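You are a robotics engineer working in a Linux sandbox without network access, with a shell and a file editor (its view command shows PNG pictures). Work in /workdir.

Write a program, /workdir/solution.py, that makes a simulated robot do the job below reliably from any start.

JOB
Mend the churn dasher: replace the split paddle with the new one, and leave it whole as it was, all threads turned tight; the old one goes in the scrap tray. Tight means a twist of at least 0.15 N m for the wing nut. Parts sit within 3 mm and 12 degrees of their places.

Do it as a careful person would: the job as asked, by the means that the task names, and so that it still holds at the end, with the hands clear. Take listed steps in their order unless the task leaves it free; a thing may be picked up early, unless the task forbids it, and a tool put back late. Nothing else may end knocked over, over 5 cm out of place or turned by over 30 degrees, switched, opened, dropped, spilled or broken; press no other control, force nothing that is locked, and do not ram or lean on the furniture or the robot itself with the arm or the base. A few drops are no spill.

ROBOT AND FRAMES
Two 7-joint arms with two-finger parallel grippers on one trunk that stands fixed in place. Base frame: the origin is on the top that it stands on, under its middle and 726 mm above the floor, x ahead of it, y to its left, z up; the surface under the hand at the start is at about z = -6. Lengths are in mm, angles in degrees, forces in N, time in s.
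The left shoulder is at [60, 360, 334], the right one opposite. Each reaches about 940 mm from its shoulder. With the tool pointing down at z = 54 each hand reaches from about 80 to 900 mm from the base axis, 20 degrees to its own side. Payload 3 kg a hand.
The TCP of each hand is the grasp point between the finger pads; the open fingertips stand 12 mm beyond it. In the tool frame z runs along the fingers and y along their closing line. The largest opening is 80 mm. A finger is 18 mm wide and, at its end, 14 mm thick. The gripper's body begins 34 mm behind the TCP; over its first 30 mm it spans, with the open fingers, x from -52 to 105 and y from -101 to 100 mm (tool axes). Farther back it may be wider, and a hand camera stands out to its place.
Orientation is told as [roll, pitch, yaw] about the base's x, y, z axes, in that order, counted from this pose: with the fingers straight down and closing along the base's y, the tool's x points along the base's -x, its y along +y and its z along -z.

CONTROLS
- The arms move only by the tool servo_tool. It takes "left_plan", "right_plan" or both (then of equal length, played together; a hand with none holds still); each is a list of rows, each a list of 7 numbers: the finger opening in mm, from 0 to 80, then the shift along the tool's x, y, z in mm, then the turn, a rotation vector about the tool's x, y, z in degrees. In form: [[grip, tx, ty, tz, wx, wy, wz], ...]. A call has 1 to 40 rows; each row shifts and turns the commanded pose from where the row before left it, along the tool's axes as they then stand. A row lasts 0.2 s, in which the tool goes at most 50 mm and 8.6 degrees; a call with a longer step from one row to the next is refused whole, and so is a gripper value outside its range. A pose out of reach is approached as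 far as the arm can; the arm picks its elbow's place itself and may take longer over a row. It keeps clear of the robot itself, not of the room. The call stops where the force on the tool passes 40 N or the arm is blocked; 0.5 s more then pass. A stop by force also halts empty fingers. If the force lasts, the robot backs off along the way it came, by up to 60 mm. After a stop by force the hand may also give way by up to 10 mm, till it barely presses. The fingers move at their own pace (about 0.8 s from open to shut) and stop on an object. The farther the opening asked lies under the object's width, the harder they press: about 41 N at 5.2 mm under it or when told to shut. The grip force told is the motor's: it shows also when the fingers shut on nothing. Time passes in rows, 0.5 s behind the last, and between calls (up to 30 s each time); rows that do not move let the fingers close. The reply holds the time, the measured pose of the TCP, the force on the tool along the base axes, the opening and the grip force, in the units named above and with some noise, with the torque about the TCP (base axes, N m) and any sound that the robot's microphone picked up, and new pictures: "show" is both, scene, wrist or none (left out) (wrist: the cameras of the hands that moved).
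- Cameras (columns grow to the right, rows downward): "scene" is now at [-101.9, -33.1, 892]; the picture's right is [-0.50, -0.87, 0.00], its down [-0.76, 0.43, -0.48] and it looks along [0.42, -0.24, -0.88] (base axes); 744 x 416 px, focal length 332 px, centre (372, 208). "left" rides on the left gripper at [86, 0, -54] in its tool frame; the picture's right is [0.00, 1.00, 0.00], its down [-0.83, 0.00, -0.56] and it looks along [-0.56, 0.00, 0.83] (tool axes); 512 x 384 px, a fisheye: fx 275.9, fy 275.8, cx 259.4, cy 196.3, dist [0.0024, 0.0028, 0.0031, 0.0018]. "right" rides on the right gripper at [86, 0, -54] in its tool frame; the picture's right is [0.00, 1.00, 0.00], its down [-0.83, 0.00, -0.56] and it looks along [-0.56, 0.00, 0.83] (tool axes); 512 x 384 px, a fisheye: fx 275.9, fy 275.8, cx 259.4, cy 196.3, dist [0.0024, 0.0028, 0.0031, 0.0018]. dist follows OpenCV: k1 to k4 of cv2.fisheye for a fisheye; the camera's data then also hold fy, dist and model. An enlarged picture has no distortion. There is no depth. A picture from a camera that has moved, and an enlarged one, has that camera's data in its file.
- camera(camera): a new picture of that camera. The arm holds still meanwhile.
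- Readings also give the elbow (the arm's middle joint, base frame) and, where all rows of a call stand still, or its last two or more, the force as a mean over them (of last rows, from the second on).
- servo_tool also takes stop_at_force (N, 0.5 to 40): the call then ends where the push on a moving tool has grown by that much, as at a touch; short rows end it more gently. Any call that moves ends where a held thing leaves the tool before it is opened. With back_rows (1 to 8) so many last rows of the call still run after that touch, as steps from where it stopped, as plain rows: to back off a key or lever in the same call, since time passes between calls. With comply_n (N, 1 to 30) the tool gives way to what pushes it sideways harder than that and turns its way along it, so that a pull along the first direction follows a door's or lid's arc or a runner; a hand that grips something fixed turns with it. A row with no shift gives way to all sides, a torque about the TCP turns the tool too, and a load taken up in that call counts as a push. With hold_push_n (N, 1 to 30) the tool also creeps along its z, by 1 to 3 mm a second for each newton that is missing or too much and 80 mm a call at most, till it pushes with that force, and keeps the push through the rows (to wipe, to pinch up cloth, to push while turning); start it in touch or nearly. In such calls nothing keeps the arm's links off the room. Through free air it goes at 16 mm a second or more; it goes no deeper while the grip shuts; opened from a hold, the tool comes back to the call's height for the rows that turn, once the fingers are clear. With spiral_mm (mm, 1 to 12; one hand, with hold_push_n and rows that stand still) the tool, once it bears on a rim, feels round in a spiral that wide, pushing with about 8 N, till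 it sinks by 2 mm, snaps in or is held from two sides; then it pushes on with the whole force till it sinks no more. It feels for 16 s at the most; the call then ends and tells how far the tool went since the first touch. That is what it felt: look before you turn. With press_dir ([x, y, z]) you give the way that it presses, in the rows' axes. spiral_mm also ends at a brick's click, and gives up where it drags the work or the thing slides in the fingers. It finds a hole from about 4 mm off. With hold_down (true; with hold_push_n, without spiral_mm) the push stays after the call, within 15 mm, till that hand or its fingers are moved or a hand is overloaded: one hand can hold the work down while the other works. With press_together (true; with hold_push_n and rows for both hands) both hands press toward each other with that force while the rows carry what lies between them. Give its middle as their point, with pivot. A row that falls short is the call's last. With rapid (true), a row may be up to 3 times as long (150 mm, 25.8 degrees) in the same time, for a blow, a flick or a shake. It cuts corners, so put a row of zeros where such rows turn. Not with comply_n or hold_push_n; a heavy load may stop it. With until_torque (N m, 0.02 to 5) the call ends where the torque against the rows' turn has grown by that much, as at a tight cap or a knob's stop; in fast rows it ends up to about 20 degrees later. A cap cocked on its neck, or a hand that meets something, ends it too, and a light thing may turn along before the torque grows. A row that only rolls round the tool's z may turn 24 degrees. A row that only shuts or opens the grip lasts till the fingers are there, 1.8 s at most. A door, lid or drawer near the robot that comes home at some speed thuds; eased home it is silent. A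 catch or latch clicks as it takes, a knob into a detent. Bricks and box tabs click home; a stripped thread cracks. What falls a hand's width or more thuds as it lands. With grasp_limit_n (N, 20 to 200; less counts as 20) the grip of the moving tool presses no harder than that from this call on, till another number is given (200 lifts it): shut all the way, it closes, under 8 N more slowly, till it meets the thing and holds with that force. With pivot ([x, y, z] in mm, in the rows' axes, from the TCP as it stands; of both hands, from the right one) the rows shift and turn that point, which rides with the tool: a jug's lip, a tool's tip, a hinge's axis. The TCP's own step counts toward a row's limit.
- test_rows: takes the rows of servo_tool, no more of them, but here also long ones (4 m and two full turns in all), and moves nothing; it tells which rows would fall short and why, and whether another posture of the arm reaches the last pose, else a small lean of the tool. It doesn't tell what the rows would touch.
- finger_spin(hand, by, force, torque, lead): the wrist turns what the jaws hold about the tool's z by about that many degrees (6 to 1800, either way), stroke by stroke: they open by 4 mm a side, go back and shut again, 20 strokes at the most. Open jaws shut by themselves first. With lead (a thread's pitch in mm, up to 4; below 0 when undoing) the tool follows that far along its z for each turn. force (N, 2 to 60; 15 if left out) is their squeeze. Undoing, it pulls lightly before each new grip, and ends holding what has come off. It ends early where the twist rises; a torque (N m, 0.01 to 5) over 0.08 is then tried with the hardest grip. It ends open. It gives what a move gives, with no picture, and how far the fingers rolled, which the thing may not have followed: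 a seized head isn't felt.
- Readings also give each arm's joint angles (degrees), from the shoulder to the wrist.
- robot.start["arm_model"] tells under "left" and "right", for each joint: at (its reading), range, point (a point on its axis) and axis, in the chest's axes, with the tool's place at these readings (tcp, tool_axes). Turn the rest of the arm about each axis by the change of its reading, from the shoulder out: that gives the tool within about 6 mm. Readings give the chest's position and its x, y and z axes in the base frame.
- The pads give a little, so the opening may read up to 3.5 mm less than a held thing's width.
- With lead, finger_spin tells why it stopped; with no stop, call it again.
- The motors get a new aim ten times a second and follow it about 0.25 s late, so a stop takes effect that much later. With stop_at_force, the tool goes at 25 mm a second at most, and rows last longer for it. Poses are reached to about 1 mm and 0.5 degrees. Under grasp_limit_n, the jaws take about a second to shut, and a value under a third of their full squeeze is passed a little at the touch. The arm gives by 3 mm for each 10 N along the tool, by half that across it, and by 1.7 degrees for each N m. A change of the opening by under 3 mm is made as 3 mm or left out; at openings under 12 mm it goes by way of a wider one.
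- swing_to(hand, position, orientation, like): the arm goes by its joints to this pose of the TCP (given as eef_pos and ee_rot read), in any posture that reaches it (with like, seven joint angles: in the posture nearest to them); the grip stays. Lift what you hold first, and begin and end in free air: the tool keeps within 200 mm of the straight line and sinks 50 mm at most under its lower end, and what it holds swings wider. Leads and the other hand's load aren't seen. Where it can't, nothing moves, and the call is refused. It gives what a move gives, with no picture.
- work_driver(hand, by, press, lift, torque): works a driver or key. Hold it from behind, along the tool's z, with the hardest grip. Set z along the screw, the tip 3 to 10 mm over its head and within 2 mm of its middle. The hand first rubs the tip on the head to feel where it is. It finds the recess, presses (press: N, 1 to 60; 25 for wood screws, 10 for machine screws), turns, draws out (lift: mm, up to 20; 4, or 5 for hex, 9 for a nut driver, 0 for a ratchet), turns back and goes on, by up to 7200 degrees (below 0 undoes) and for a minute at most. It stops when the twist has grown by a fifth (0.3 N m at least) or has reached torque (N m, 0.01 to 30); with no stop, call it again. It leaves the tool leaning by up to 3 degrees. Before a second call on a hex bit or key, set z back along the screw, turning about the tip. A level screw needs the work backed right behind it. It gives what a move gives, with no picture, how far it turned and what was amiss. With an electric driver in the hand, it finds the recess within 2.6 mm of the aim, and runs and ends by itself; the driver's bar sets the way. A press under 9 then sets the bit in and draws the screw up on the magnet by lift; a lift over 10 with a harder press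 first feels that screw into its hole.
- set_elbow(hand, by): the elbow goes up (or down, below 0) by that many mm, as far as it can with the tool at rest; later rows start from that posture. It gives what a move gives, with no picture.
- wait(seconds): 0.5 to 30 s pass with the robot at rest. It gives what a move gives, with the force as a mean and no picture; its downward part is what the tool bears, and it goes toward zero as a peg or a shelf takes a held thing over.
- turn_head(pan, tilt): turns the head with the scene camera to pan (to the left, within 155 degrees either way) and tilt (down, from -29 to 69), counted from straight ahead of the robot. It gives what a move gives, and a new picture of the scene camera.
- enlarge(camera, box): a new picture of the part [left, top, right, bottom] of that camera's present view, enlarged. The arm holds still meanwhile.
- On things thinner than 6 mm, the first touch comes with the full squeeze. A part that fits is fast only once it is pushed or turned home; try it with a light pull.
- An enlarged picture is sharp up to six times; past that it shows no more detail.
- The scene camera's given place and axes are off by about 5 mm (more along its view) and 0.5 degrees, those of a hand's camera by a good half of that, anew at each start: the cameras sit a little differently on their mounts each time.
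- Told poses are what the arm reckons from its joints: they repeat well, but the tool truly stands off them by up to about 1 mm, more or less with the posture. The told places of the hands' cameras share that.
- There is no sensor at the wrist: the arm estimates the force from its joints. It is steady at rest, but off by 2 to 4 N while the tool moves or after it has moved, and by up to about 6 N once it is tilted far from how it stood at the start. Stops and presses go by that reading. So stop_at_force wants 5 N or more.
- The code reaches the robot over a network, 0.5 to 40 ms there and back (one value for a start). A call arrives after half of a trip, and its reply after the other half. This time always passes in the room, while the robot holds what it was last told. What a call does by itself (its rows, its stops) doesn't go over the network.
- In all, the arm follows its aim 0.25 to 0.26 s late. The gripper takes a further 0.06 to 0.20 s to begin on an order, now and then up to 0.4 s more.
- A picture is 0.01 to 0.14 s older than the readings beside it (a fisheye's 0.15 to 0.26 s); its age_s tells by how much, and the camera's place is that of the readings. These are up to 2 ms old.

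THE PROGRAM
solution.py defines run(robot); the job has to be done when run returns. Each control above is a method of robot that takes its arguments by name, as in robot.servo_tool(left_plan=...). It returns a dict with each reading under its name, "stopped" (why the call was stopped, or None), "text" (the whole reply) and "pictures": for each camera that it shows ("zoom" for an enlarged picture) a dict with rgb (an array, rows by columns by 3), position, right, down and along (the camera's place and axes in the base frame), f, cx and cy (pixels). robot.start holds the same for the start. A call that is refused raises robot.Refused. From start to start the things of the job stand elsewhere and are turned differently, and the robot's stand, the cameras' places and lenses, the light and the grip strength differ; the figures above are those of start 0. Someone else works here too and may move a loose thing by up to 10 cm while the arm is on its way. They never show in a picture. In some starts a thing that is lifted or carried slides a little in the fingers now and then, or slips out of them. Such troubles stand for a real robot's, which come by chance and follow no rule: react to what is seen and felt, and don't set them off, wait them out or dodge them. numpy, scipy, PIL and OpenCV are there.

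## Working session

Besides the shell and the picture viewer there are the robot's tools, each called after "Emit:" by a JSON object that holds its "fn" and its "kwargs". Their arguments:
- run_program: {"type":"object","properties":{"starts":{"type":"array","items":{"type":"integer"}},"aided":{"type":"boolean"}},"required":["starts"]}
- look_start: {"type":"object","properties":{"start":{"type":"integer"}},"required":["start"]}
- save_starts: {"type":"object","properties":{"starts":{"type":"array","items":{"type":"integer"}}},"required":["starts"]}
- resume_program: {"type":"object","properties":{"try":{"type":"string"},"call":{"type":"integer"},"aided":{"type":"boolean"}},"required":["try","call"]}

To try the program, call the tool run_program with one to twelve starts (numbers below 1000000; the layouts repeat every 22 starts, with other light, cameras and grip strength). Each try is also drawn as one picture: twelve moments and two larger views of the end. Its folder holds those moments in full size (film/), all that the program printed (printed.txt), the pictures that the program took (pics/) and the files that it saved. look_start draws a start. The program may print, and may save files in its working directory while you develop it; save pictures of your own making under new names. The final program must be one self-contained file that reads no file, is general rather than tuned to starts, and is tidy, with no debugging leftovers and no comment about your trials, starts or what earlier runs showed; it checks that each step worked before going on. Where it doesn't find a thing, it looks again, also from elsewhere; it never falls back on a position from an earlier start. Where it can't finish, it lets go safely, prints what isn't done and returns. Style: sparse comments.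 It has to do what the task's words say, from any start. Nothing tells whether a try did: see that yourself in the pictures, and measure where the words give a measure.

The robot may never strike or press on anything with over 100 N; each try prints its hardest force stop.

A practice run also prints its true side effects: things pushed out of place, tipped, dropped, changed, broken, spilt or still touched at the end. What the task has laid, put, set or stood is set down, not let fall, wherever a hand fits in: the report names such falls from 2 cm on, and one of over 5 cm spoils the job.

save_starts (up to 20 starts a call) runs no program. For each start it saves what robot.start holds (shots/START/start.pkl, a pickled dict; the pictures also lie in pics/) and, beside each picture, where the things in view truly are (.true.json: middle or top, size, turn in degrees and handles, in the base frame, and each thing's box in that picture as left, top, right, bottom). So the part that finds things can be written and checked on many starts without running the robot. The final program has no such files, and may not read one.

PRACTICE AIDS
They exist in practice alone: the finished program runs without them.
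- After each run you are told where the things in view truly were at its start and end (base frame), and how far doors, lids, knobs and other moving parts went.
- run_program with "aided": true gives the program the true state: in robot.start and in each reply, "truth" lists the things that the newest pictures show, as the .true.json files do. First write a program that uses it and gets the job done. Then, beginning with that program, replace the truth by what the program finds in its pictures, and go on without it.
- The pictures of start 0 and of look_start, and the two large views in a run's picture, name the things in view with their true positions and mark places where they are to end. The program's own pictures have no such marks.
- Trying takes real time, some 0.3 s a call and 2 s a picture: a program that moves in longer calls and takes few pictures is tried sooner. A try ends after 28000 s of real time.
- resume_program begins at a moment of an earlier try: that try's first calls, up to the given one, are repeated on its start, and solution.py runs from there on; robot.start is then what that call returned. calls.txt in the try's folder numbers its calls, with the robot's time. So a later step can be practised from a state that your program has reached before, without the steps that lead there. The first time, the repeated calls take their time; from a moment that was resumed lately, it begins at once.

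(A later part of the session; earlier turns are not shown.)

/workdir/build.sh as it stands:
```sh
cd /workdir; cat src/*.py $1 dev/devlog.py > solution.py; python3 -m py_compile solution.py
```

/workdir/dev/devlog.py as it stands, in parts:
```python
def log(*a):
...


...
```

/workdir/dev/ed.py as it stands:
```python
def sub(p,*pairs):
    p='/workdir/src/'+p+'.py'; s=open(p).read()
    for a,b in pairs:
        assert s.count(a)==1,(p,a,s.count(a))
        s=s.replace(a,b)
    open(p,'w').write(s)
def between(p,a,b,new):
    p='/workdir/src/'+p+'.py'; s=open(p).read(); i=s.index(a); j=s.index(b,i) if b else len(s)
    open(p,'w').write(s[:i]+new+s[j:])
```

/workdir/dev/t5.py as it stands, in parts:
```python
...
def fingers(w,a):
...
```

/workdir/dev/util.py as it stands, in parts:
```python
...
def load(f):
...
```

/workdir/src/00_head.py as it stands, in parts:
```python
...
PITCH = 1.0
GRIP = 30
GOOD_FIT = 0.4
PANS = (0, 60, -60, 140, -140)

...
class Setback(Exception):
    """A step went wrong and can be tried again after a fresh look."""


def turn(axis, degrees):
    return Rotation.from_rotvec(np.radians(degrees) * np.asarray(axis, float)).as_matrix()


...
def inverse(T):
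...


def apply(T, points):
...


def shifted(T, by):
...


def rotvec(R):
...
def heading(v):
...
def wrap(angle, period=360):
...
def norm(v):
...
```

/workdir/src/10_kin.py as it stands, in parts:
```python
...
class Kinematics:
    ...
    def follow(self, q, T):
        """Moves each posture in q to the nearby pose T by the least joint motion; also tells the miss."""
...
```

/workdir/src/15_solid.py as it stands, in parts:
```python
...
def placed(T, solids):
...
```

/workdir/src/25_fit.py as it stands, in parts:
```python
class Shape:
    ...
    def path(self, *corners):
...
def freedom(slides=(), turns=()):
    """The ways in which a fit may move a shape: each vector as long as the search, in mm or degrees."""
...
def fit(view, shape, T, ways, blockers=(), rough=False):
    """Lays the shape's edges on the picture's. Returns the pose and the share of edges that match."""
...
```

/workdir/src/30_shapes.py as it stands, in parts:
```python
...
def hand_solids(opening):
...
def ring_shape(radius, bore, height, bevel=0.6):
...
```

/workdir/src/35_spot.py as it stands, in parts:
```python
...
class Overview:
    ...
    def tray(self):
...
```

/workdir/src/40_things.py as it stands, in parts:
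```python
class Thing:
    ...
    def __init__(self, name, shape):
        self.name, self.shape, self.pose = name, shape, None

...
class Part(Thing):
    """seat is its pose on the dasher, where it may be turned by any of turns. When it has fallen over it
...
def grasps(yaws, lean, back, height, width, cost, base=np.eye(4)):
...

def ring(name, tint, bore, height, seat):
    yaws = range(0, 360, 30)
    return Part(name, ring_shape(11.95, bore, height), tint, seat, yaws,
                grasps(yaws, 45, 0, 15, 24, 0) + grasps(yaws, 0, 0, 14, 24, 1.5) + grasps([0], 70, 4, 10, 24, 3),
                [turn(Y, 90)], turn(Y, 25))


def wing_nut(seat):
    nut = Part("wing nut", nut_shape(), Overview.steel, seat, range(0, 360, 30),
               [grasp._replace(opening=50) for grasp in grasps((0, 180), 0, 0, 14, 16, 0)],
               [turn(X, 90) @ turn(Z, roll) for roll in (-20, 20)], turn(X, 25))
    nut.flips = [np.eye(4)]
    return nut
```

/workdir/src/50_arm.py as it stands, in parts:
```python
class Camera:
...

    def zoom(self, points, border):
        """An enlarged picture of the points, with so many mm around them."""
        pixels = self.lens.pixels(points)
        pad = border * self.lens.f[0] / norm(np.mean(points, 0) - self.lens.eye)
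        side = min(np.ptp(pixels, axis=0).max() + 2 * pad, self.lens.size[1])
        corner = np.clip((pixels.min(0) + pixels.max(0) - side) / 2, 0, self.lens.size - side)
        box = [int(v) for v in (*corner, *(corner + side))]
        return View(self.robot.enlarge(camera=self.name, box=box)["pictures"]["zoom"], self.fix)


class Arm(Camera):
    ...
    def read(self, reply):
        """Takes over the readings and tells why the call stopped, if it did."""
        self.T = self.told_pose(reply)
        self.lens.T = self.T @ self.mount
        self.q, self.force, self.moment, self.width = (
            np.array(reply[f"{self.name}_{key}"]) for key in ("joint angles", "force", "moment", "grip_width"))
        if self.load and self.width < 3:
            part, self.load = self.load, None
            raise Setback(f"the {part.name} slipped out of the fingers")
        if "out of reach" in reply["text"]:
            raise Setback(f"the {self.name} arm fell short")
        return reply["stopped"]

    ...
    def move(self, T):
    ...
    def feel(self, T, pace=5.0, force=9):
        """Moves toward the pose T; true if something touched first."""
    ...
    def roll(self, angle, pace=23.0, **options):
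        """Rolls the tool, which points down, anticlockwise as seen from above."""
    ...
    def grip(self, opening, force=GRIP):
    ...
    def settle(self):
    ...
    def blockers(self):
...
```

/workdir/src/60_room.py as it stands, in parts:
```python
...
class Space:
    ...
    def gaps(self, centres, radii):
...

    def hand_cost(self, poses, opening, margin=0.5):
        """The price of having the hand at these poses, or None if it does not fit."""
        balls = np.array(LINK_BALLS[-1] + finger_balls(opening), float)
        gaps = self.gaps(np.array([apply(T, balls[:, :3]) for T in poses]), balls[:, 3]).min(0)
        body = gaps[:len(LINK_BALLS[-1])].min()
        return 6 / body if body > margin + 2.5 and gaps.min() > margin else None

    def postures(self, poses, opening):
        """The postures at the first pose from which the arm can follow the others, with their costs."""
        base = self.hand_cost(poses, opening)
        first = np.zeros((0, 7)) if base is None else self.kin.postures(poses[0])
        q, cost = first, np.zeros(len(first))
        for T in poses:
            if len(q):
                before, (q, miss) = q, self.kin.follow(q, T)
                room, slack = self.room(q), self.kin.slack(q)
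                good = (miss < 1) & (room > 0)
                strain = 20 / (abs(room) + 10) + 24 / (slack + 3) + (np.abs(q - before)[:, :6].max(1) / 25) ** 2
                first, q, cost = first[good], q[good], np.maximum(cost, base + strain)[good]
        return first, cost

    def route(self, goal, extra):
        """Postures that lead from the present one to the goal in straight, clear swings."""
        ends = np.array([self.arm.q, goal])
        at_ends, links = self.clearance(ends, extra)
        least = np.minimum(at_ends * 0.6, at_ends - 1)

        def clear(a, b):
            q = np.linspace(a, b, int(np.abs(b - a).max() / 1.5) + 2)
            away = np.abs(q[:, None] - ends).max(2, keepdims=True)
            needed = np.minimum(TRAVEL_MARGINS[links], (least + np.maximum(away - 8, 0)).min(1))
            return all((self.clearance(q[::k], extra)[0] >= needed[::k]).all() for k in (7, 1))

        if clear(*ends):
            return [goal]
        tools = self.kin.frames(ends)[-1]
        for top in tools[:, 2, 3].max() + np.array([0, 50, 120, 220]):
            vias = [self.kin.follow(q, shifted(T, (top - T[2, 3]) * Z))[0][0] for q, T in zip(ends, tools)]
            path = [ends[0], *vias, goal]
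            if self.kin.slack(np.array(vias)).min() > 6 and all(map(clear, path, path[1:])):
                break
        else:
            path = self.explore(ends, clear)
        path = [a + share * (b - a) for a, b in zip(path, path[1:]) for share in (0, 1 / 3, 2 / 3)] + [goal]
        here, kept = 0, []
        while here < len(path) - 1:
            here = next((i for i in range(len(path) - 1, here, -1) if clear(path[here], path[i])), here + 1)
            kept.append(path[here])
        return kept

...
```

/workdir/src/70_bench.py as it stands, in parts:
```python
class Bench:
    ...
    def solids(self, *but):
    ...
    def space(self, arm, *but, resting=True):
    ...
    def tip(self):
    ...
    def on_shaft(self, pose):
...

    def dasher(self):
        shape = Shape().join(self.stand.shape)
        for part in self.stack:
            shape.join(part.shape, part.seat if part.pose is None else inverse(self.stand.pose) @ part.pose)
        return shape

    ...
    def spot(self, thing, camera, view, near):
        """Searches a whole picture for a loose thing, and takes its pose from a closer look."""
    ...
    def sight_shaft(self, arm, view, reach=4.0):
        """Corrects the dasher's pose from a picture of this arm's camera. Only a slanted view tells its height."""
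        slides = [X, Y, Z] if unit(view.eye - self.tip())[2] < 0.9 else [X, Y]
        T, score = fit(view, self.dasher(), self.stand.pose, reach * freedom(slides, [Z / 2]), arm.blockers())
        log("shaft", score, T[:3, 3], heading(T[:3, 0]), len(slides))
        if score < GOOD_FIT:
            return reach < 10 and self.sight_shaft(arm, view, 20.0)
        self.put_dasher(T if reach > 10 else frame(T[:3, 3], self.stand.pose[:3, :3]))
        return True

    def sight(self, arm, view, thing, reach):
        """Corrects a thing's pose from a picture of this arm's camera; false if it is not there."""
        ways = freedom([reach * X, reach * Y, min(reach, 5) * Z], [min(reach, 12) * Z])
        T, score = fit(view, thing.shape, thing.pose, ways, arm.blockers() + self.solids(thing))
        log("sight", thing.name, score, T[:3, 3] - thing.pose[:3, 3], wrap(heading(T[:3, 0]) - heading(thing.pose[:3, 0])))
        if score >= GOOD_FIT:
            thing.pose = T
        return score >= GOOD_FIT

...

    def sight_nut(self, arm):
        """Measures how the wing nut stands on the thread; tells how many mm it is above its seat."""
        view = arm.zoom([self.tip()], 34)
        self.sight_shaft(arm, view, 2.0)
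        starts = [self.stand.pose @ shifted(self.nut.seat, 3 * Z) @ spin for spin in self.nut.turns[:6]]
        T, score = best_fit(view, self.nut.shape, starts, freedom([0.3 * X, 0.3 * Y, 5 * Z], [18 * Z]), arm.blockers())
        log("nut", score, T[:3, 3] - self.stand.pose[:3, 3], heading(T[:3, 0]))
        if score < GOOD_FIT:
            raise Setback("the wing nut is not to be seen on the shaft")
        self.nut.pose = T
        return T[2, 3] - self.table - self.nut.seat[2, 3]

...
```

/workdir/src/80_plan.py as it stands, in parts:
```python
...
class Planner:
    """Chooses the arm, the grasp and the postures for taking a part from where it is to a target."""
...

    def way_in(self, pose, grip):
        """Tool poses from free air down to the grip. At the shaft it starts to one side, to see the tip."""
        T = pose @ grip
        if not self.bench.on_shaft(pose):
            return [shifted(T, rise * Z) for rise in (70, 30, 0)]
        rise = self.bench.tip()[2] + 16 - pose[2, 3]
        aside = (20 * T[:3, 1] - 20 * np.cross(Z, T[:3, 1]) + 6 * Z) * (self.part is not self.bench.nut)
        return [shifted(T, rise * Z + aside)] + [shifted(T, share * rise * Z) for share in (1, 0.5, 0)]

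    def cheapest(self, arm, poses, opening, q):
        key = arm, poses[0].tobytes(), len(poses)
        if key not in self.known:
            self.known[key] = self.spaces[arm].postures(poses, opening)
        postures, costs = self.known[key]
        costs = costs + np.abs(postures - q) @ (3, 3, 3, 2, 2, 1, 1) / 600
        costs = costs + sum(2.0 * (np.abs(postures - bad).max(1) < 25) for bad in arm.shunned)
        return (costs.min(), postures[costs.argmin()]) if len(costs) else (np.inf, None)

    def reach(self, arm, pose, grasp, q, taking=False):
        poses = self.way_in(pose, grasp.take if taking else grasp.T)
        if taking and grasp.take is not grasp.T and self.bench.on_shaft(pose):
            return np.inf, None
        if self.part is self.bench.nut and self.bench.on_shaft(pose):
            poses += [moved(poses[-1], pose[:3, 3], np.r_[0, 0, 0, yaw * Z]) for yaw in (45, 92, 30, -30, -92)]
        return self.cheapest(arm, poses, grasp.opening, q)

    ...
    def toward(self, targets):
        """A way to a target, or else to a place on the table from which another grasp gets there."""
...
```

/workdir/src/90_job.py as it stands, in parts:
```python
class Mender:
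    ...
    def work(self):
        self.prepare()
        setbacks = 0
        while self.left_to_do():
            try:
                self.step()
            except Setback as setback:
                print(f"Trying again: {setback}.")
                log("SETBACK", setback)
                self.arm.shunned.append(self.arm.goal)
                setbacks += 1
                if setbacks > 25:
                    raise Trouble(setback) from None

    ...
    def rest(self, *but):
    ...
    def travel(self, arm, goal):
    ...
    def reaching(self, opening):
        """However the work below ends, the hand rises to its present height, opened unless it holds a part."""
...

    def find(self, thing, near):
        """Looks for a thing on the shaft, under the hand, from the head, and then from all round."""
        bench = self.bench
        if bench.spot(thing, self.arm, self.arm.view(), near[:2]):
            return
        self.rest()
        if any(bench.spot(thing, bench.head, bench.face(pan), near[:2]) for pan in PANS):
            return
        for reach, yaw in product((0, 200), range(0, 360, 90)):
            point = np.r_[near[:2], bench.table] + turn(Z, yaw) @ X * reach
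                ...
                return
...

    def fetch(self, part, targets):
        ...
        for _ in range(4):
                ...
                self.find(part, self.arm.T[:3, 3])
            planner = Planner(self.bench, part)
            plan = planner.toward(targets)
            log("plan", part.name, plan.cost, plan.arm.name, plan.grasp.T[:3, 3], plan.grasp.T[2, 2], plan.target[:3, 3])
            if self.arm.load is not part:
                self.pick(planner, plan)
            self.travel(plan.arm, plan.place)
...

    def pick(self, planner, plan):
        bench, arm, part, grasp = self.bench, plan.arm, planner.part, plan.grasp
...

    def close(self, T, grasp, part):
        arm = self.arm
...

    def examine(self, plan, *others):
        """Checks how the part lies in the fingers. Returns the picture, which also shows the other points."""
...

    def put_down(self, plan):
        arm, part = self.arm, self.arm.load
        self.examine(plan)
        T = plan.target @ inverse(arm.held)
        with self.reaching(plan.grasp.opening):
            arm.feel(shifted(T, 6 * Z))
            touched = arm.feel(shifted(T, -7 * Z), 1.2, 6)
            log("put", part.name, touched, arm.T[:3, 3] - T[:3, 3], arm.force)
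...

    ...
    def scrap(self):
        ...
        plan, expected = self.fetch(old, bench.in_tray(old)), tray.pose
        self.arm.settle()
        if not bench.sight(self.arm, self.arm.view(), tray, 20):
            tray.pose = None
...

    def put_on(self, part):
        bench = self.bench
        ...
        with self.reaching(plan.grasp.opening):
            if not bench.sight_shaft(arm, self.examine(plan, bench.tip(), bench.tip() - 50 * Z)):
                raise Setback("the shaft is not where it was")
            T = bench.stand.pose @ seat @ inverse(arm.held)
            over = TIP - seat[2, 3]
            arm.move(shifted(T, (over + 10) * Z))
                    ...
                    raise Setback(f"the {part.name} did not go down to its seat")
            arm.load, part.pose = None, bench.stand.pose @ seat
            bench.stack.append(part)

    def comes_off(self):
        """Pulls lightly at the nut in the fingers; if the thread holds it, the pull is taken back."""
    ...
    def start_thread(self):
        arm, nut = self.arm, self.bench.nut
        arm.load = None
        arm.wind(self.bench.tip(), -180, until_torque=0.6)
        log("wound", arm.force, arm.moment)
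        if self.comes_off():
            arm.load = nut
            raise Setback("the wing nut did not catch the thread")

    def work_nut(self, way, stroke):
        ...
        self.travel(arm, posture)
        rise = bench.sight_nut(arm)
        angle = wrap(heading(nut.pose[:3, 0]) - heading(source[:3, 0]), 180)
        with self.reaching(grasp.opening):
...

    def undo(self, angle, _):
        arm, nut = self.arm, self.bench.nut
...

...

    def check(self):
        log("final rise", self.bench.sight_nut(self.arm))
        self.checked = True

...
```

```bash
cd /workdir; d=$(ls -d runs/* | tail -1); grep -v "swing \|truth\|at nut\|pull" $d/log.txt | sed -n '/plan spacer/,$p' | cut -c1-150
```

```text
 252.6 #157 plan spacer 8.54 left [ 0.  0. 15.] -0.71 [291.3   88.18  -6.49]
 258.5 #162 shaft 0.64 [146.35 -93.16  -6.49] -40.25 2
 260.5 #165 shaft 0.67 [146.55 -93.24  -6.49] -40.29 2
 266.1 #168 at part [-0.25  0.14 -0.11]
 284.7 #178 held spacer 0.77 [-0.06 -0.26  0.25] [-0.    0.05  0.46]
 289.9 #180 put spacer True [-0.01 -0.12  0.45] [-2.1  1.5  1.3]
 294.5 #182 plan split paddle 8.8 left [27. -0. 28.] -0.91 [ 501.13 -416.18   -2.09]
 306.7 #190 shaft 0.71 [146.55 -93.21  -6.49] -40.22 2
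 308.7 #193 shaft 0.64 [146.68 -93.15  -6.49] -40.24 2
 315.9 #196 at part [-0.74  0.26  0.19]
 331.1 #203 sight scrap tray 0.75 [12.7  -3.51 -1.19] 0.57
 331.1 #203 SETBACK the scrap tray is not where it was
 331.1 #203 plan split paddle 5.71 left [26.58 -0.02 28.09] -0.9 [ 345.3  -397.82   -6.49]
 335.6 #206 held split paddle 0.66 [ 0.3   1.62 -0.37] [ 2.72 -0.19 -0.34]
 341.5 #208 put split paddle True [-0.4   0.01 -0.33] [-0.7  2.8  1. ]
 345.9 #210 plan split paddle 6.01 right [-27.   0.  28.] -0.91 [ 531.27 -424.16   -3.29]
 355.9 #216 calibrate right 0.82 [ 4.52  1.34 -2.78]
 363.6 #222 sight split paddle 0.74 [ 1.24 -0.63  0.19] 0.02
 365.6 #225 sight split paddle 0.71 [-0.02  0.2   0.35] -0.03
 369.1 #228 at part [-0.16  0.05  0.64]
 376.9 #233 sight scrap tray 0.81 [ 0.33 -1.4   0.97] -0.16
 378.0 #235 held split paddle 0.86 [-0.38  1.85 -0.23] [ 2.41  0.36 -0.04]
 383.4 #237 put split paddle True [0.68 0.44 0.58] [0.8 0.3 0.4]
 388.9 #241 sight split paddle 0.85 [-0.05  1.8  -0.47] -0.13
 388.9 #241 plan new paddle 6.63 left [-27.   0.  28.] -0.91 [146.68 -93.15  73.51]
 398.1 #248 sight new paddle 0.97 [-0.77  2.32  3.68] 0.59
 400.1 #251 sight new paddle 0.95 [ 0.23  0.39 -0.26] -0.02
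 403.7 #254 at part [ 0.49  0.4  -0.09]
 413.0 #260 held new paddle 0.87 [-0.16  0.25  0.13] [ 0.58  0.29 -0.19]
 413.0 #260 shaft 0.65 [147.13 -93.1   -6.49] -41.44 2
 414.7 #262 hover [0.41 0.03 5.14]
 415.5 #263 hover [0.11 0.03 2.94]
 416.2 #264 hover [0.11 0.33 1.94]
 418.5 #265 entered 6.56 [ 0.01 -0.07 95.94] [-2.2  1.2  1. ]
 423.6 #266 slid [-0.59  0.13  3.94] [-3.   0.   1.2]
 425.4 #267 seated [-0.29 -0.17 -0.46] [-2.7  1.1  2.2]
 432.2 #269 plan spacer 5.69 left [ 0.  0. 15.] -0.71 [147.13 -93.1  109.21]
 440.4 #275 sight spacer 0.77 [-0.02 -0.25 -0.45] 3.8
 442.4 #278 sight spacer 0.8 [ 0.18 -0.04 -0.13] -1.14
 446.0 #281 at part [0.15 0.03 0.22]
 463.6 #291 held spacer 0.79 [ 0.01 -0.14 -0.21] [-0.03 -0.06 -1.38]
 463.6 #291 shaft 0.52 [146.67 -92.7   -6.49] -40.26 2
 465.3 #293 hover [ 0.43 -0.49  4.85]
 466.1 #294 hover [-0.17  0.41  3.65]
 466.8 #295 hover [-0.07  0.51  2.15]
 469.3 #296 entered 7.05 [ 0.03 -0.29 59.75] [-1.6  0.8  2.3]
 472.6 #297 slid [ 0.33 -0.59  4.05] [-1.2  0.8  0.7]
 474.4 #298 seated [ 0.23 -0.39 -0.05] [-2.7  1.3  2.5]
 479.7 #300 plan upper paddle 4.81 left [ 0.  0. 27.] -0.77 [146.67 -92.7  123.11]
 486.4 #306 sight upper paddle 0.98 [ 1.62 -0.21  0.62] 0.0
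 488.5 #309 sight upper paddle 0.96 [-0.06  0.28 -0.32] -0.02
 492.0 #312 at part [-0.45 -0.2   0.11]
 501.6 #318 held upper paddle 0.87 [-0.43 -0.3  -0.03] [-0.74 -0.17 -0.55]
 501.6 #318 shaft 0.69 [146.94 -93.53  -6.49] -40.22 2
 503.3 #320 hover [-0.01 -0.13  5.04]
 504.0 #321 hover [-0.11 -0.03  3.44]
 504.7 #322 hover [ 0.19 -0.03  1.94]
 507.1 #323 entered 6.86 [-0.11 -0.03 46.04] [-1.4  1.1  2.6]
 509.8 #324 slid [-0.11  0.37  4.24] [-1.7 -1.7  3.2]
 511.6 #325 seated [ 0.39 -0.03 -0.16] [-1.8 -0.6  2.5]
 516.4 #327 plan brass collar 4.55 left [ 0.  0. 15.] -0.71 [146.94 -93.53 159.01]
 522.9 #333 sight brass collar 0.65 [-0.33 -0.18  0.11] -16.31
 523.7 #334 SETBACK the brass collar is not where it was
 523.7 #334 plan brass collar 5.26 left [ 0.  0. 15.] -0.71 [146.94 -93.53 159.01]
 529.5 #340 sight brass collar 0.59 [ 0.21 -0.01 -0.14] -15.71
 531.9 #343 sight brass collar 0.58 [-0.11  0.13 -0.03] -1.66
 535.8 #346 at part [-0.45 -0.38  0.19]
 545.5 #352 held brass collar 0.72 [0.59 0.27 0.36] [ 0.25 -0.22  5.07]
 545.5 #352 shaft 0.6 [146.6  -92.92  -6.49] -40.27 2
 547.3 #354 hover [-0.1  -0.5   4.75]
 548.0 #355 hover [0.1  0.1  3.05]
 548.7 #356 hover [0.1  0.1  1.75]
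 551.0 #357 entered 6.25 [ 0.    0.2  10.75] [-2.6  0.6  0.7]
 552.0 #358 slid [-0.2   0.1   3.45] [-2.   0.4  2.3]
 553.8 #359 seated [ 0.2  -0.6   0.55] [-1.9  0.4  1.4]
 557.0 #361 plan wing nut 4.49 left [ 0.  0. 14.] -1.0 [146.6  -92.92 167.01]
 564.6 #367 sight wing nut 0.68 [-0.26 -0.85 -1.13] -0.72
 566.6 #370 sight wing nut 0.7 [-0.06  0.39  0.51] -0.77
 570.0 #373 at part [-0.18  0.16  0.1 ]
 579.5 #378 REFUSED swing_to it found no way there; nothing moved
 588.3 #384 held wing nut 0.7 [ 0.15  0.37 -0.18] [ 0.43 -0.53 -0.95]
 588.3 #384 shaft 0.69 [147.06 -93.2   -6.83] -40.32 3
 589.9 #386 hover [-0.22  0.91  5.75]
 590.7 #387 hover [ 0.88 -0.79  2.45]
 591.4 #388 hover [-0.42  0.21  2.55]
 593.3 #389 entered 3.05 [-0.22 -0.09  5.95] [-1.7  0.4  0.2]
 598.4 #390 wound [-1.6  1.  -2.5] [-0.15 -0.24 -0.02]
 605.4 #397 shaft 0.48 [147.17 -92.73  -6.4 ] -40.44 3
 605.4 #397 nut 0.79 [ -0.44  -0.08 178.75] -7.35
 611.7 #402 do up 5.25 -0.02 [-0.22 -0.09 -0.04] -70.4 None
 619.5 #406 do up 5.08 -0.07 [-0.26 -0.18 -0.14] -70.3 None
 628.1 #410 do up 4.58 -0.09 [-0.23 -0.16 -0.02] -70.5 None
 637.6 #416 do up 4.08 -0.09 [-0.22 -0.31 -0.06] -70.6 None
 644.9 #420 do up 3.58 -0.18 [-0.14 -0.11 -0.13] -70.6 None
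 653.7 #425 do up 3.08 -0.1 [-0.2  -0.28 -0.07] -70.5 None
 661.7 #429 do up 2.58 -0.05 [-0.16 -0.32 -0.18] -70.7 None
 670.5 #433 do up 2.08 -0.22 [-0.14 -0.21 -0.09] -70.5 None
 679.3 #438 do up 1.58 -0.08 [-0.09 -0.32 -0.1 ] -71.1 None
 693.4 #442 do up 1.08 -0.08 [-0.27 -0.21 -0.18] -70.0 None
 708.3 #447 do up 0.58 0.11 [-0.15 -0.27 -0.13] -70.5 None
 722.3 #451 do up 0.08 0.01 [-0.22 -0.01  0.03] -70.3 None
 730.6 #456 STOP servo_tool stopped in row 4 (left hand): the torque grew by the amount asked; the commanded pose is now the measured one
 730.6 #456 do up 0.0 -0.09 [-0.19 -0.19 -0.25] 95.7 stopped in row 4 (left hand): the torque grew by the amount asked; the commanded pose is now the 
 731.6 #458 shaft 0.25 [146.66 -93.4   -6.16] -41.35 3
 731.6 #458 shaft 0.47 [146.7  -93.23  -6.24] -45.07 3
 731.6 #458 nut 0.76 [ -0.06  -0.19 173.1 ] -13.3
 731.6 #458 [-0.18 -0.17 -0.16] 14.7
 732.9 #459 STOP servo_tool stopped in row 3 (left hand): the torque grew by the amount asked; the commanded pose is now the measured one
 732.9 #459 again [-0.1  -0.11 -0.08] 95.4 stopped in row 3 (left hand): the torque grew by the amount asked; the commanded pose is now the measured o
 734.0 #461 shaft 0.69 [146.88 -93.21  -6.47] -45.35 3
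 734.0 #461 nut 0.76 [ -0.04  -0.22 173.09] -22.03
 734.0 #461 [-0.09 -0.24 -0.13] 14.7
 735.1 #462 STOP servo_tool stopped in row 3 (left hand): the torque grew by the amount asked; the commanded pose is now the measured one
 735.1 #462 again [-0.23 -0.17 -0.05] 94.8 stopped in row 3 (left hand): the torque grew by the amount asked; the commanded pose is now the measured o
 736.1 #464 shaft 0.69 [146.76 -93.16  -6.35] -45.69 3
 736.1 #464 nut 0.74 [ -0.04  -0.15 173.14] -23.71
 736.1 #464 [-0.28 -0.08  0.03] 14.7
 737.5 #465 STOP servo_tool stopped in row 3 (left hand): the torque grew by the amount asked; the commanded pose is now the measured one
 737.5 #465 again [-0.22 -0.19 -0.17] 92.8 stopped in row 3 (left hand): the torque grew by the amount asked; the commanded pose is now the measured o
 741.1 #469 shaft 0.57 [146.57 -93.43  -6.69] -46.25 3
 741.1 #469 nut 0.7 [  0.     0.27 173.56] -56.11
 741.1 #469 final rise 0.06
 746.5 #472 cpu 34.9
```

```bash
cd /workdir; sed -n 445,460p runs/028_start0/calls.txt; grep -n "#45[0-6]" runs/028_start0/log.txt | cut -c1-120; cat > dev/e17.py <<'EOF'
def run(robot):
    def yaw():
        r=robot.camera(camera='left'); return [(t['name'][:6],t['yaw']) for t in r['truth'] if t['name'] in('wing nut','brass collar')]
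    def do(g,w=0,n=1,**k):
        r=robot.servo_tool(left_plan=[[g,0,0,0,0,0,w/n]]*n,**k)
        log(g,w,r['left_ee_rot'][2],r['left_moment'][2],r['left_grip_width'],r['left_grasp_force'])
    do(0); log(yaw())
    for k in range(6): do(0,3,2)
    log(yaw()); do(50); log(yaw())
    do(50,-48,4); do(0,grasp_limit_n=30)
    for k in range(8): do(0,-3,2)
    log(yaw())
    for k in range(8): do(0,-4,2)
    log(yaw())
    for k in range(3): do(0,-8,2)
    log(yaw())
    do(50); do(50,25,2); do(0,grasp_limit_n=200); log(yaw())
    for k in range(16):
        do(0,6,2)
        if k%2: log(yaw())
EOF
sh build.sh dev/e17.py
```

```text
445 699.8 s servo_tool
446 708.3 s servo_tool
447 709.6 s servo_tool
448 711.7 s servo_tool
449 713.6 s servo_tool
450 722.3 s servo_tool
451 723.6 s servo_tool
452 725.7 s servo_tool
453 726.5 s servo_tool
454 728.8 s servo_tool
455 730.6 s servo_tool
456 731.6 s wait
457 731.6 s enlarge
458 732.9 s servo_tool
459 734.0 s wait
460 734.0 s enlarge
281: 722.3 #451 do up 0.08 0.01 [-0.22 -0.01  0.03] -70.3 None
282: 726.5 #454 at nut 0.0 [-0.27  0.03  0.2 ]
283: 730.6 #456 STOP servo_tool stopped in row 4 (left hand): the torque grew by the amount asked; the commanded pose is
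284: 730.6 #456 do up 0.0 -0.09 [-0.19 -0.19 -0.25] 95.7 stopped in row 4 (left hand): the torque grew by the amount ask
```

Emit:
{"fn": "resume_program", "kwargs": {"try": "028_start0", "call": 455, "aided": true}}

```text
start 0: the program ran to its end; ended at 774 s after 63 calls; force stops 0; side effects: dash nut is still touched; picture: runs/029_start0/film.png
truly, at the start (base frame, mm): paddle middle [309.0, -261.0, 12.0], turned -102.0 degrees; spacer middle [147.0, -93.0, 116.0], turned -40.0 degrees; paddle middle [147.0, -93.0, 141.0], turned 50.0 degrees; brass collar middle [147.0, -93.0, 163.0], turned -40.0 degrees; wing nut middle [147.0, -93.0, 177.0], turned -40.0 degrees; split paddle middle [147.0, -93.0, 92.0], turned -40.0 degrees; dash scrap top [531.0, -424.0, -2.0], turned -14.0 degrees; leaflet middle [522.0, -99.0, 126.0], turned -34.0 degrees; scrap tray middle [531.0, -424.0, 11.0], turned -14.0 degrees
truly, at the end (base frame, mm): paddle middle [147.0, -93.0, 92.0], turned -41.0 degrees; spacer middle [147.0, -93.0, 117.0], turned -45.0 degrees; paddle middle [147.0, -93.0, 141.0], turned 44.0 degrees; brass collar middle [146.0, -94.0, 163.0], turned -76.0 degrees; wing nut middle [147.0, -93.0, 177.0], turned 125.0 degrees; split paddle middle [532.0, -423.0, 16.0], turned 166.0 degrees; dash scrap top [531.0, -424.0, -2.0], turned -14.0 degrees; leaflet middle [522.0, -99.0, 126.0], turned -34.0 degrees
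```

```bash
cd /workdir; d=$(ls -d runs/* | tail -1); cut -c8-150 $d/log.txt
```

```text
#1 0 0 -74.2 -0.02 14.7 24.5
#2 [('brass ', -74.0), ('wing n', 136.0)]
#3 0 3 -76.6 0.25 15.0 25.0
#4 0 3 -79.8 0.2 15.0 25.2
#5 0 3 -82.6 0.2 15.0 25.4
#6 0 3 -85.5 0.36 15.0 25.3
#7 0 3 -88.7 0.23 15.0 25.1
#8 0 3 -91.4 0.26 15.0 25.4
#9 [('brass ', -81.0), ('wing n', 120.0)]
#10 50 0 -92.1 -0.09 50.1 0.0
#11 [('brass ', -81.0), ('wing n', 120.0)]
#12 50 -48 -44.1 -0.03 50.1 0.0
#13 0 0 -44.0 -0.09 14.7 24.4
#14 0 -3 -41.0 -0.12 14.4 23.8
#15 0 -3 -38.0 -0.04 14.4 23.1
#16 0 -3 -35.5 -0.24 14.4 22.7
#17 0 -3 -32.4 -0.28 14.4 22.9
#18 0 -3 -29.4 -0.41 14.4 23.9
#19 0 -3 -26.6 -0.21 14.7 24.4
#20 0 -3 -23.4 -0.23 15.0 24.9
#21 0 -3 -20.6 -0.39 15.0 25.2
#22 [('brass ', -75.0), ('wing n', 128.0)]
#23 0 -4 -16.6 -0.19 15.0 25.5
#24 0 -4 -12.7 -0.23 15.0 25.0
#25 0 -4 -8.7 -0.23 15.0 25.1
#26 0 -4 -4.5 -0.24 15.0 25.2
#27 0 -4 -0.5 -0.32 15.0 24.8
#28 0 -4 3.5 -0.3 15.0 25.5
#29 0 -4 7.6 -0.28 15.0 24.8
#30 0 -4 11.5 -0.21 15.0 25.2
#31 [('brass ', -66.0), ('wing n', 161.0)]
#32 0 -8 19.6 -0.15 15.0 24.9
#33 0 -8 27.7 -0.15 15.0 25.2
#34 0 -8 35.8 -0.14 15.0 25.4
#35 [('brass ', -64.0), ('wing n', -175.0)]
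#36 50 0 35.8 -0.07 49.8 0.1
#37 50 25 10.7 -0.09 49.8 0.1
#38 0 0 10.7 -0.12 15.0 40.8
#39 [('brass ', -64.0), ('wing n', -175.0)]
#40 0 6 5.2 -0.01 15.0 41.1
#41 0 6 -1.0 -0.09 15.0 40.9
#42 [('brass ', -65.0), ('wing n', 173.0)]
#43 0 6 -7.1 -0.07 15.0 40.9
#44 0 6 -12.8 -0.07 15.0 40.8
#45 [('brass ', -67.0), ('wing n', 162.0)]
#46 0 6 -18.9 0.01 15.0 41.1
#47 0 6 -24.9 -0.06 15.0 41.2
#48 [('brass ', -68.0), ('wing n', 154.0)]
#49 0 6 -30.8 -0.17 15.0 40.7
#50 0 6 -37.1 0.04 14.7 41.0
#51 [('brass ', -69.0), ('wing n', 153.0)]
#52 0 6 -43.3 -0.14 14.4 41.4
#53 0 6 -48.7 0.01 14.1 41.0
#54 [('brass ', -70.0), ('wing n', 153.0)]
#55 0 6 -54.6 -0.04 14.1 40.7
#56 0 6 -60.7 -0.01 14.1 40.6
#57 [('brass ', -72.0), ('wing n', 144.0)]
#58 0 6 -66.5 0.18 14.1 40.9
#59 0 6 -72.7 0.15 14.1 41.7
#60 [('brass ', -74.0), ('wing n', 134.0)]
#61 0 6 -78.8 0.21 14.4 41.0
#62 0 6 -84.7 0.28 14.4 40.9
#63 [('brass ', -76.0), ('wing n', 125.0)]
#63 cpu 0.74
```

```bash
cd /workdir; python3 - <<'EOF'
import sys; sys.path.insert(0,'dev')
from ed import *
between('60_room','    def postures(self','    def route','''    def postures(self, poses, opening, first=None, leeway=0):
        """The postures at the first pose from which the arm can follow the others, with their costs."""
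        base = self.hand_cost(poses, opening, leeway)
        if base is None:
            return np.zeros((0, 7)), np.zeros(0)
        q = first = self.kin.postures(poses[0]) if first is None else first
        cost = np.zeros(len(q))
        for T in poses:
            if len(q):
                before, (q, miss) = q, self.kin.follow(q, T)
                room, slack = self.room(q), self.kin.slack(q)
                good = (miss < 1) & (room > -2 * leeway)
                strain = 20 / (abs(room) + 10) + 24 / (slack + 3) + (np.abs(q - before)[:, :6].max(1) / 25) ** 2
                first, q, cost = first[good], q[good], np.maximum(cost, base + strain)[good]
        return first, cost

    def confirm(self, poses, opening):
        """Makes sure that the arm, as it stands now, can follow the poses."""
        if not len(self.postures(poses, opening, self.arm.q[None], 2.5)[0]):
            raise Setback(f"the {self.arm.name} arm has no room to go on from here")

''')
sub('60_room',("def hand_cost(self, poses, opening, margin=0.5):","def hand_cost(self, poses, opening, leeway=0):"),
("balls[:, 3]).min(0)\n","balls[:, 3]).min(0) + leeway\n"),("body > margin + 2.5 and gaps.min() > margin","body > 3 and gaps.min() > 0.5"))
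sub('40_things',("        self.name, self.shape, self.pose = name, shape, None","        self.name, self.shape, self.pose, self.round = name, shape, None, False"))
between('40_things','def ring(','def wing_nut','''def ring(name, tint, bore, height, seat):
    yaws = range(0, 360, 30)
    part = Part(name, ring_shape(11.95, bore, height), tint, seat, yaws,
                grasps(yaws, 45, 0, 15, 24, 0) + grasps(yaws, 0, 0, 14, 24, 1.5) + grasps([0], 70, 4, 10, 24, 3),
                [turn(Y, 90)], turn(Y, 25))
    part.round = True
    return part


''')
between('70_bench','    def sight(','    def sight_nut','''    def sight(self, arm, thing, reach):
        """Corrects a thing's pose from a close look by this arm's camera; false if it is not there."""
        view = arm.zoom(apply(thing.pose, thing.shape.points), reach + 6)
        turns = [] if thing.round and abs(thing.pose[2, 2]) > 0.9 else [min(reach, 12) * Z]
        ways = freedom([reach * X, reach * Y, min(reach, 5) * Z], turns)
        T, score = fit(view, thing.shape, thing.pose, ways, arm.blockers() + self.solids(thing))
        log("sight", thing.name, score, T[:3, 3] - thing.pose[:3, 3], wrap(heading(T[:3, 0]) - heading(thing.pose[:3, 0])))
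        thing.pose = T if score >= GOOD_FIT else None
        return score >= GOOD_FIT

    def inspect(self, arm, view):
        """Measures how the part lies in the fingers."""
        axes, part, expected = arm.T[:3, :3].T, arm.load, arm.T @ arm.held
        ways = freedom(axes * [[8], [1.5], [8]], [15 * axes[1]] + [35 * expected[:3, 2]] * (part is self.nut))
        T, score = fit(view, part.shape, expected, ways, placed(arm.T, hand_solids(arm.width)))
        log("held", part.name, score, (inverse(expected) @ T)[:3, 3], rotvec((inverse(expected) @ T)[:3, :3]))
        if score >= GOOD_FIT:
            arm.held = inverse(arm.T) @ T
        return score >= GOOD_FIT

''')
sub('50_arm',('''    def zoom(self, points, border):
        self.settle()''','''    def twist(self):
        """The torque on the tool about the upright, as the mean of several readings."""
        return np.mean([self.robot.wait(seconds=0.5)[self.name + "_moment"][2] for _ in range(5)])

    def zoom(self, points, border):
        self.settle()'''))
between('90_job','    def find(','        self.rest()\n        if any','''    def find(self, thing, near):
        """Looks for a thing under the hand, then from the head, and then from all round."""
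        bench = self.bench
        self.arm.settle()
        if bench.spot(thing, self.arm, self.arm.view(), near[:2]):
            return
''')
between('90_job','    def pick(','    def close(','''    def way_in(self, part, pose, grip, opening):
        """The tool's way to the part's pose as it has just been measured, once it proves to be free."""
        way = self.bench.way_in(part, pose, grip)[1:]
        self.bench.space(self.arm, part).confirm(way, opening)
        return way

    def pick(self, part, plan):
        bench, arm, grasp = self.bench, plan.arm, plan.grasp
        part.pose = plan.source
        self.travel(arm, plan.pick)
        arm.grip(grasp.opening)
        with self.reaching(grasp.opening):
            for reach in (12, 4):
                if not (bench.sight_shaft(arm, arm.zoom([bench.tip(), part.pose[:3, 3]], 50)) if part in bench.stack
                        else bench.sight(arm, part, reach)):
                    raise Setback(f"the {part.name} is not where it was")
                way = self.way_in(part, part.pose, grasp.take, grasp.opening)
                arm.move(way[0])
            arm.feel(shifted(way[-1], 6 * Z))
            arm.feel(way[-1], 2.0, 6)
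            self.close(way[-1], grasp, part)
            arm.load, arm.held, part.pose = part, inverse(grasp.T), None
            if part in bench.stack:
                bench.stack.remove(part)

''')
between('90_job','    def examine(','    def put_down','''    def examine(self, *others):
        """Checks how the part lies in the fingers. Returns the picture, which also shows the other points."""
        arm = self.arm
        view = arm.zoom([*apply(arm.T @ arm.held, arm.load.shape.points), *others], 14)
        if not self.bench.inspect(arm, view):
            log("NOT SEEN IN HAND")
        return view

''')
between('90_job','        self.arm.settle()\n        if not bench.sight(self.arm, self.arm.view(), tray','    def put_on','''        if not bench.sight(self.arm, tray, 25):
            raise Setback("the scrap tray is not where it was")
        self.put_down(plan._replace(target=tray.pose @ inverse(expected) @ plan.target))
        if not bench.sight(self.arm, old, 6):
            raise Setback("the split paddle is not where it was put")
        self.scrapped = True

''')
between('90_job','    def undo(','    def check','''    def undo(self, angle, rise):
        arm, nut = self.arm, self.bench.nut
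        if arm.roll(angle, until_torque=2.5):
            raise Setback("the wing nut does not give")
        if rise > 3.5 and self.comes_off():
            arm.load, arm.held, nut.pose = nut, inverse(nut.grasps[0].T), None
            self.bench.stack.remove(nut)
        return arm.load is nut

    def do_up(self, angle, rise):
        arm = self.arm
        if arm.roll(angle, 23.0 if rise > 1.3 else 7.0, until_torque=0.65):
            arm.roll(-6, 3.0)
            loaded = arm.twist()
            arm.grip(50)
            twist = loaded - arm.twist()
            log("twist", loaded, twist)
            if twist < 2 * TIGHT:
                raise Setback("the wing nut is not tight yet")
            self.tight = True
        return self.tight

''')
sub('90_job',("""            planner = Planner(self.bench, part)
            plan = planner.toward(targets)""","""            plan = Planner(self.bench, part).toward(targets)"""),("self.pick(planner, plan)","self.pick(part, plan)"),
("""        self.examine(plan)
        T = plan.target @ inverse(arm.held)
""","""        self.examine()
        T = self.way_in(part, plan.target, inverse(arm.held), plan.grasp.opening)[-1]
"""),("            arm.feel(shifted(T, 6 * Z))\n","            arm.move(shifted(T, 55 * Z))\n            arm.feel(shifted(T, 6 * Z))\n"),
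("self.examine(plan, bench.tip()","self.examine(bench.tip()"),
("            T = bench.stand.pose @ seat @ inverse(arm.held)\n","            T = self.way_in(part, bench.stand.pose @ seat, inverse(arm.held), plan.grasp.opening)[-1]\n"),
("""            except Setback as setback:
""","""            except Setback as setback:
                if setback.dropped:
                    self.look_on_shaft(setback.dropped)
"""),
("    def find(",'''    def look_on_shaft(self, part):
        """A part that was let go or lost over the shaft counts as fitted if it is seen on its seat."""
        bench = self.bench
        if norm(self.arm.T[:2, 3] - bench.tip()[:2]) < 60:
            part.pose = None if part is bench.nut else bench.stand.pose @ part.seat
            if bench.sight_nut(self.arm) if part is bench.nut else bench.sight(self.arm, part, 3):
                bench.stack.append(part)

    def find('''),
("""            arm.load, part.pose = None, bench.stand.pose @ seat
            bench.stack.append(part)
""","""            arm.load = None
        self.look_on_shaft(part)
        if part not in bench.stack:
            raise Setback(f"the {part.name} is not on its seat")
"""),
("""        rise = bench.sight_nut(arm)
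""","""        if not bench.sight_nut(arm):
            bench.stack.remove(nut)
            raise Setback("the wing nut is not on the shaft")
        rise = bench.misfit(nut)
"""),('log("final rise", self.bench.sight_nut(self.arm))','log("final rise", self.bench.sight_nut(self.arm), self.bench.misfit(self.bench.nut))'))
sub('70_bench',('''        if score < GOOD_FIT:
            raise Setback("the wing nut is not to be seen on the shaft")
        self.nut.pose = T
        return T[2, 3] - self.table - self.nut.seat[2, 3]
''','''        self.nut.pose = T if score >= GOOD_FIT else None
        return score >= GOOD_FIT

    def misfit(self, part):
        return norm(apply(part.pose, part.middle) - apply(self.stand.pose @ part.seat, part.middle))
'''),("Measures how the wing nut stands on the thread; tells how many mm it is above its seat.","Measures how the wing nut stands on the thread; false if it is not there."),
("    def dasher(self):",'''    def way_in(self, part, pose, grip):
        """Tool poses from free air down to the grip. At the shaft it starts to one side, to see the tip."""
        T = pose @ grip
        if not self.on_shaft(pose):
            return [shifted(T, rise * Z) for rise in (70, 30, 0)]
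        rise = self.tip()[2] + 16 - pose[2, 3]
        aside = (20 * T[:3, 1] - 20 * np.cross(Z, T[:3, 1]) + 6 * Z) * (part is not self.nut)
        return [shifted(T, rise * Z + aside)] + [shifted(T, share * rise * Z) for share in (1, 0.5, 0)]

    def dasher(self):'''))
between('80_plan','    def way_in','    def cheapest','')
sub('80_plan',("self.way_in(pose,","self.bench.way_in(self.part, pose,"))
sub('00_head',('''after a fresh look."""
''','''after a fresh look."""

    def __init__(self, reason, dropped=None):
        super().__init__(reason)
        self.dropped = dropped
'''),("GRIP = 30\n","GRIP = 30\nTIGHT = 0.15\n"))
sub('50_arm',('slipped out of the fingers")','slipped out of the fingers", part)'))
EOF
sh build.sh
```

```text
(no output)
```

Emit:
{"fn": "run_program", "kwargs": {"starts": [1,2,3,4], "aided": true}}

```text
start 1: the program ran to its end; ended at 680 s after 471 calls; force stops 0; side effects: none; picture: runs/030_start1/film.png
truly, at the start (base frame, mm): paddle middle [47.0, 131.0, 12.0], turned -125.0 degrees; spacer middle [328.0, 351.0, 117.0], turned -128.0 degrees; paddle middle [328.0, 351.0, 142.0], turned -38.0 degrees; brass collar middle [328.0, 351.0, 164.0], turned -128.0 degrees; wing nut middle [328.0, 351.0, 178.0], turned -128.0 degrees; split paddle middle [328.0, 351.0, 92.0], turned -128.0 degrees; dash scrap top [63.0, -138.0, -2.0], turned -122.0 degrees; leaflet middle [479.0, 60.0, 127.0], turned -108.0 degrees
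truly, at the end (base frame, mm): paddle middle [328.0, 352.0, 92.0], turned 51.0 degrees; spacer middle [328.0, 351.0, 117.0], turned -130.0 degrees; paddle middle [328.0, 351.0, 142.0], turned -38.0 degrees; brass collar middle [328.0, 351.0, 164.0], turned -153.0 degrees; wing nut middle [328.0, 351.0, 178.0], turned -167.0 degrees; split paddle middle [66.0, -136.0, 16.0], turned 59.0 degrees; dash scrap top [62.0, -138.0, -2.0], turned -121.0 degrees
Trying again: the split paddle found no footing.
The dasher is mended and the split paddle is in the scrap tray.

start 2: the program ran to its end; ended at 522 s after 353 calls; force stops 0; side effects: none; picture: runs/030_start2/film.png
truly, at the start (base frame, mm): paddle middle [246.0, -361.0, 15.0], turned 55.0 degrees; spacer middle [110.0, -88.0, 120.0], turned -39.0 degrees; paddle middle [110.0, -88.0, 145.0], turned 51.0 degrees; brass collar middle [110.0, -88.0, 167.0], turned -39.0 degrees; wing nut middle [110.0, -88.0, 181.0], turned -39.0 degrees; split paddle middle [110.0, -88.0, 95.0], turned -39.0 degrees; dash scrap top [452.0, -523.0, 1.0], turned -14.0 degrees; leaflet middle [536.0, -160.0, 130.0], turned -40.0 degrees
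truly, at the end (base frame, mm): paddle middle [110.0, -88.0, 95.0], turned -39.0 degrees; paddle middle [110.0, -88.0, 145.0], turned 50.0 degrees; brass collar middle [109.0, -89.0, 167.0], turned -77.0 degrees; wing nut middle [256.0, -31.0, 7.0], turned 95.0 degrees; split paddle middle [452.0, -523.0, 19.0], turned 166.0 degrees; dash scrap top [452.0, -523.0, 1.0], turned -14.0 degrees
Trying again: the left arm finds no clear way.
Trying again: the wing nut is not where it was.
Stopped: no hand can bring the wing nut to its place. Not done: fit the wing nut, tighten the wing nut, check the dasher.

start 3: the program ran to its end; ended at 600 s after 424 calls; force stops 0; side effects: none; picture: runs/030_start3/film.png
truly, at the start (base frame, mm): paddle middle [265.0, -57.0, 13.0], turned 109.0 degrees; spacer middle [124.0, -107.0, 118.0], turned -41.0 degrees; paddle middle [124.0, -107.0, 143.0], turned 49.0 degrees; brass collar middle [124.0, -107.0, 165.0], turned -41.0 degrees; wing nut middle [124.0, -107.0, 179.0], turned -41.0 degrees; split paddle middle [124.0, -107.0, 93.0], turned -41.0 degrees; dash scrap top [543.0, -389.0, -1.0], turned -32.0 degrees; leaflet middle [569.0, -18.0, 128.0], turned -53.0 degrees
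truly, at the end (base frame, mm): paddle middle [125.0, -107.0, 93.0], turned -41.0 degrees; spacer middle [124.0, -107.0, 118.0], turned -41.0 degrees; paddle middle [125.0, -107.0, 143.0], turned 48.0 degrees; brass collar middle [125.0, -107.0, 165.0], turned -21.0 degrees; wing nut middle [124.0, -107.0, 179.0], turned -171.0 degrees; split paddle middle [528.0, -379.0, 17.0], turned 148.0 degrees; dash scrap top [543.0, -389.0, -1.0], turned -32.0 degrees
Trying again: the left arm has no room to go on from here.
The dasher is mended and the split paddle is in the scrap tray.

start 4: the program ran to its end; ended at 657 s after 495 calls; force stops 0; side effects: none; picture: runs/030_start4/film.png
truly, at the start (base frame, mm): paddle middle [361.0, 248.0, 8.0], turned 119.0 degrees; spacer middle [353.0, 399.0, 113.0], turned -128.0 degrees; paddle middle [353.0, 399.0, 138.0], turned -38.0 degrees; brass collar middle [353.0, 399.0, 160.0], turned -128.0 degrees; wing nut middle [353.0, 399.0, 174.0], turned -128.0 degrees; split paddle middle [353.0, 399.0, 88.0], turned -128.0 degrees; dash scrap top [235.0, 138.0, -6.0], turned -100.0 degrees; leaflet middle [510.0, 74.0, 123.0], turned -114.0 degrees
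truly, at the end (base frame, mm): paddle middle [353.0, 399.0, 88.0], turned 57.0 degrees; spacer middle [352.0, 399.0, 113.0], turned -130.0 degrees; paddle middle [156.0, -32.0, 8.0], turned -32.0 degrees; brass collar middle [345.0, 589.0, -6.0], turned -119.0 degrees; wing nut middle [534.0, 400.0, 0.0], turned 54.0 degrees; split paddle middle [232.0, 121.0, 12.0], turned 80.0 degrees; dash scrap top [235.0, 138.0, -6.0], turned -100.0 degrees
Trying again: the new paddle is not where it was.
Trying again: the new paddle did not go down to its seat.
Trying again: the new paddle missed the shaft.
Trying again: the new paddle missed the shaft.
Trying again: the new paddle did not go down to its seat.
Trying again: the new paddle missed the shaft.
Trying again: the new paddle missed the shaft.
Trying again: the new paddle did not go down to its seat.
Trying again: the new paddle did not go down to its seat.
Trying again: the new paddle did not go down to its seat.
Trying again: the new paddle missed the shaft.
Trying again: the new paddle missed the shaft.
Trying again: the new paddle missed the shaft.
Trying again: the new paddle missed the shaft.
Trying again: the new paddle did not go down to its seat.
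Stopped: the left hand is caught. Not done: fit the upper paddle, fit the brass collar, fit the wing nut, tighten the wing nut, check the dasher.
```

```bash
cd /workdir; for d in $(ls -d runs/* | tail -4); do echo $d; grep "SETBACK\|twist\|final\|SOUND\|REFUSED\|NOT\|STOP\|cpu" $d/log.txt | cut -c1-150; done
```

```text
runs/030_start1
 284.2 #191 REFUSED swing_to it found no way there; nothing moved
 297.1 #198 SETBACK the split paddle found no footing
 338.4 #229 REFUSED swing_to it found no way there; nothing moved
 659.5 #453 STOP servo_tool stopped in row 7 (right hand): the torque grew by the amount asked; the commanded pose is now the measured one
 671.7 #465 twist 0.49 0.55
 674.4 #468 final rise True 0.9
 679.7 #471 cpu 26.12
runs/030_start2
 237.4 #159 SETBACK the left arm finds no clear way
 463.2 #313 REFUSED swing_to it found no way there; nothing moved
 465.6 #315 REFUSED swing_to it found no way there; nothing moved
 495.4 #338 SETBACK the wing nut is not where it was
 521.7 #353 cpu 32.9
runs/030_start3
 279.4 #188 SETBACK the left arm has no room to go on from here
 579.9 #406 STOP servo_tool stopped in row 19 (left hand): the torque grew by the amount asked; the commanded pose is now the measured one
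 592.2 #418 twist 0.38 0.43
 594.7 #421 final rise True 1.16
 600.2 #424 cpu 18.95
runs/030_start4
 310.3 #212 SETBACK the new paddle is not where it was
 354.3 #249 SETBACK the new paddle did not go down to its seat
 363.1 #258 SETBACK the new paddle missed the shaft
 373.4 #268 SETBACK the new paddle missed the shaft
 389.7 #282 SETBACK the new paddle did not go down to its seat
 398.7 #291 SETBACK the new paddle missed the shaft
 402.2 #294 REFUSED swing_to it found no way there; nothing moved
 403.4 #296 REFUSED swing_to it found no way there; nothing moved
 417.2 #308 SETBACK the new paddle missed the shaft
 431.6 #321 SETBACK the new paddle did not go down to its seat
 448.1 #335 SETBACK the new paddle did not go down to its seat
 476.6 #354 SETBACK the new paddle did not go down to its seat
 486.1 #363 SETBACK the new paddle missed the shaft
 494.9 #372 SETBACK the new paddle missed the shaft
 510.1 #385 SETBACK the new paddle missed the shaft
 518.6 #394 SETBACK the new paddle missed the shaft
 533.8 #407 SETBACK the new paddle did not go down to its seat
 656.6 #495 cpu 22.69
```

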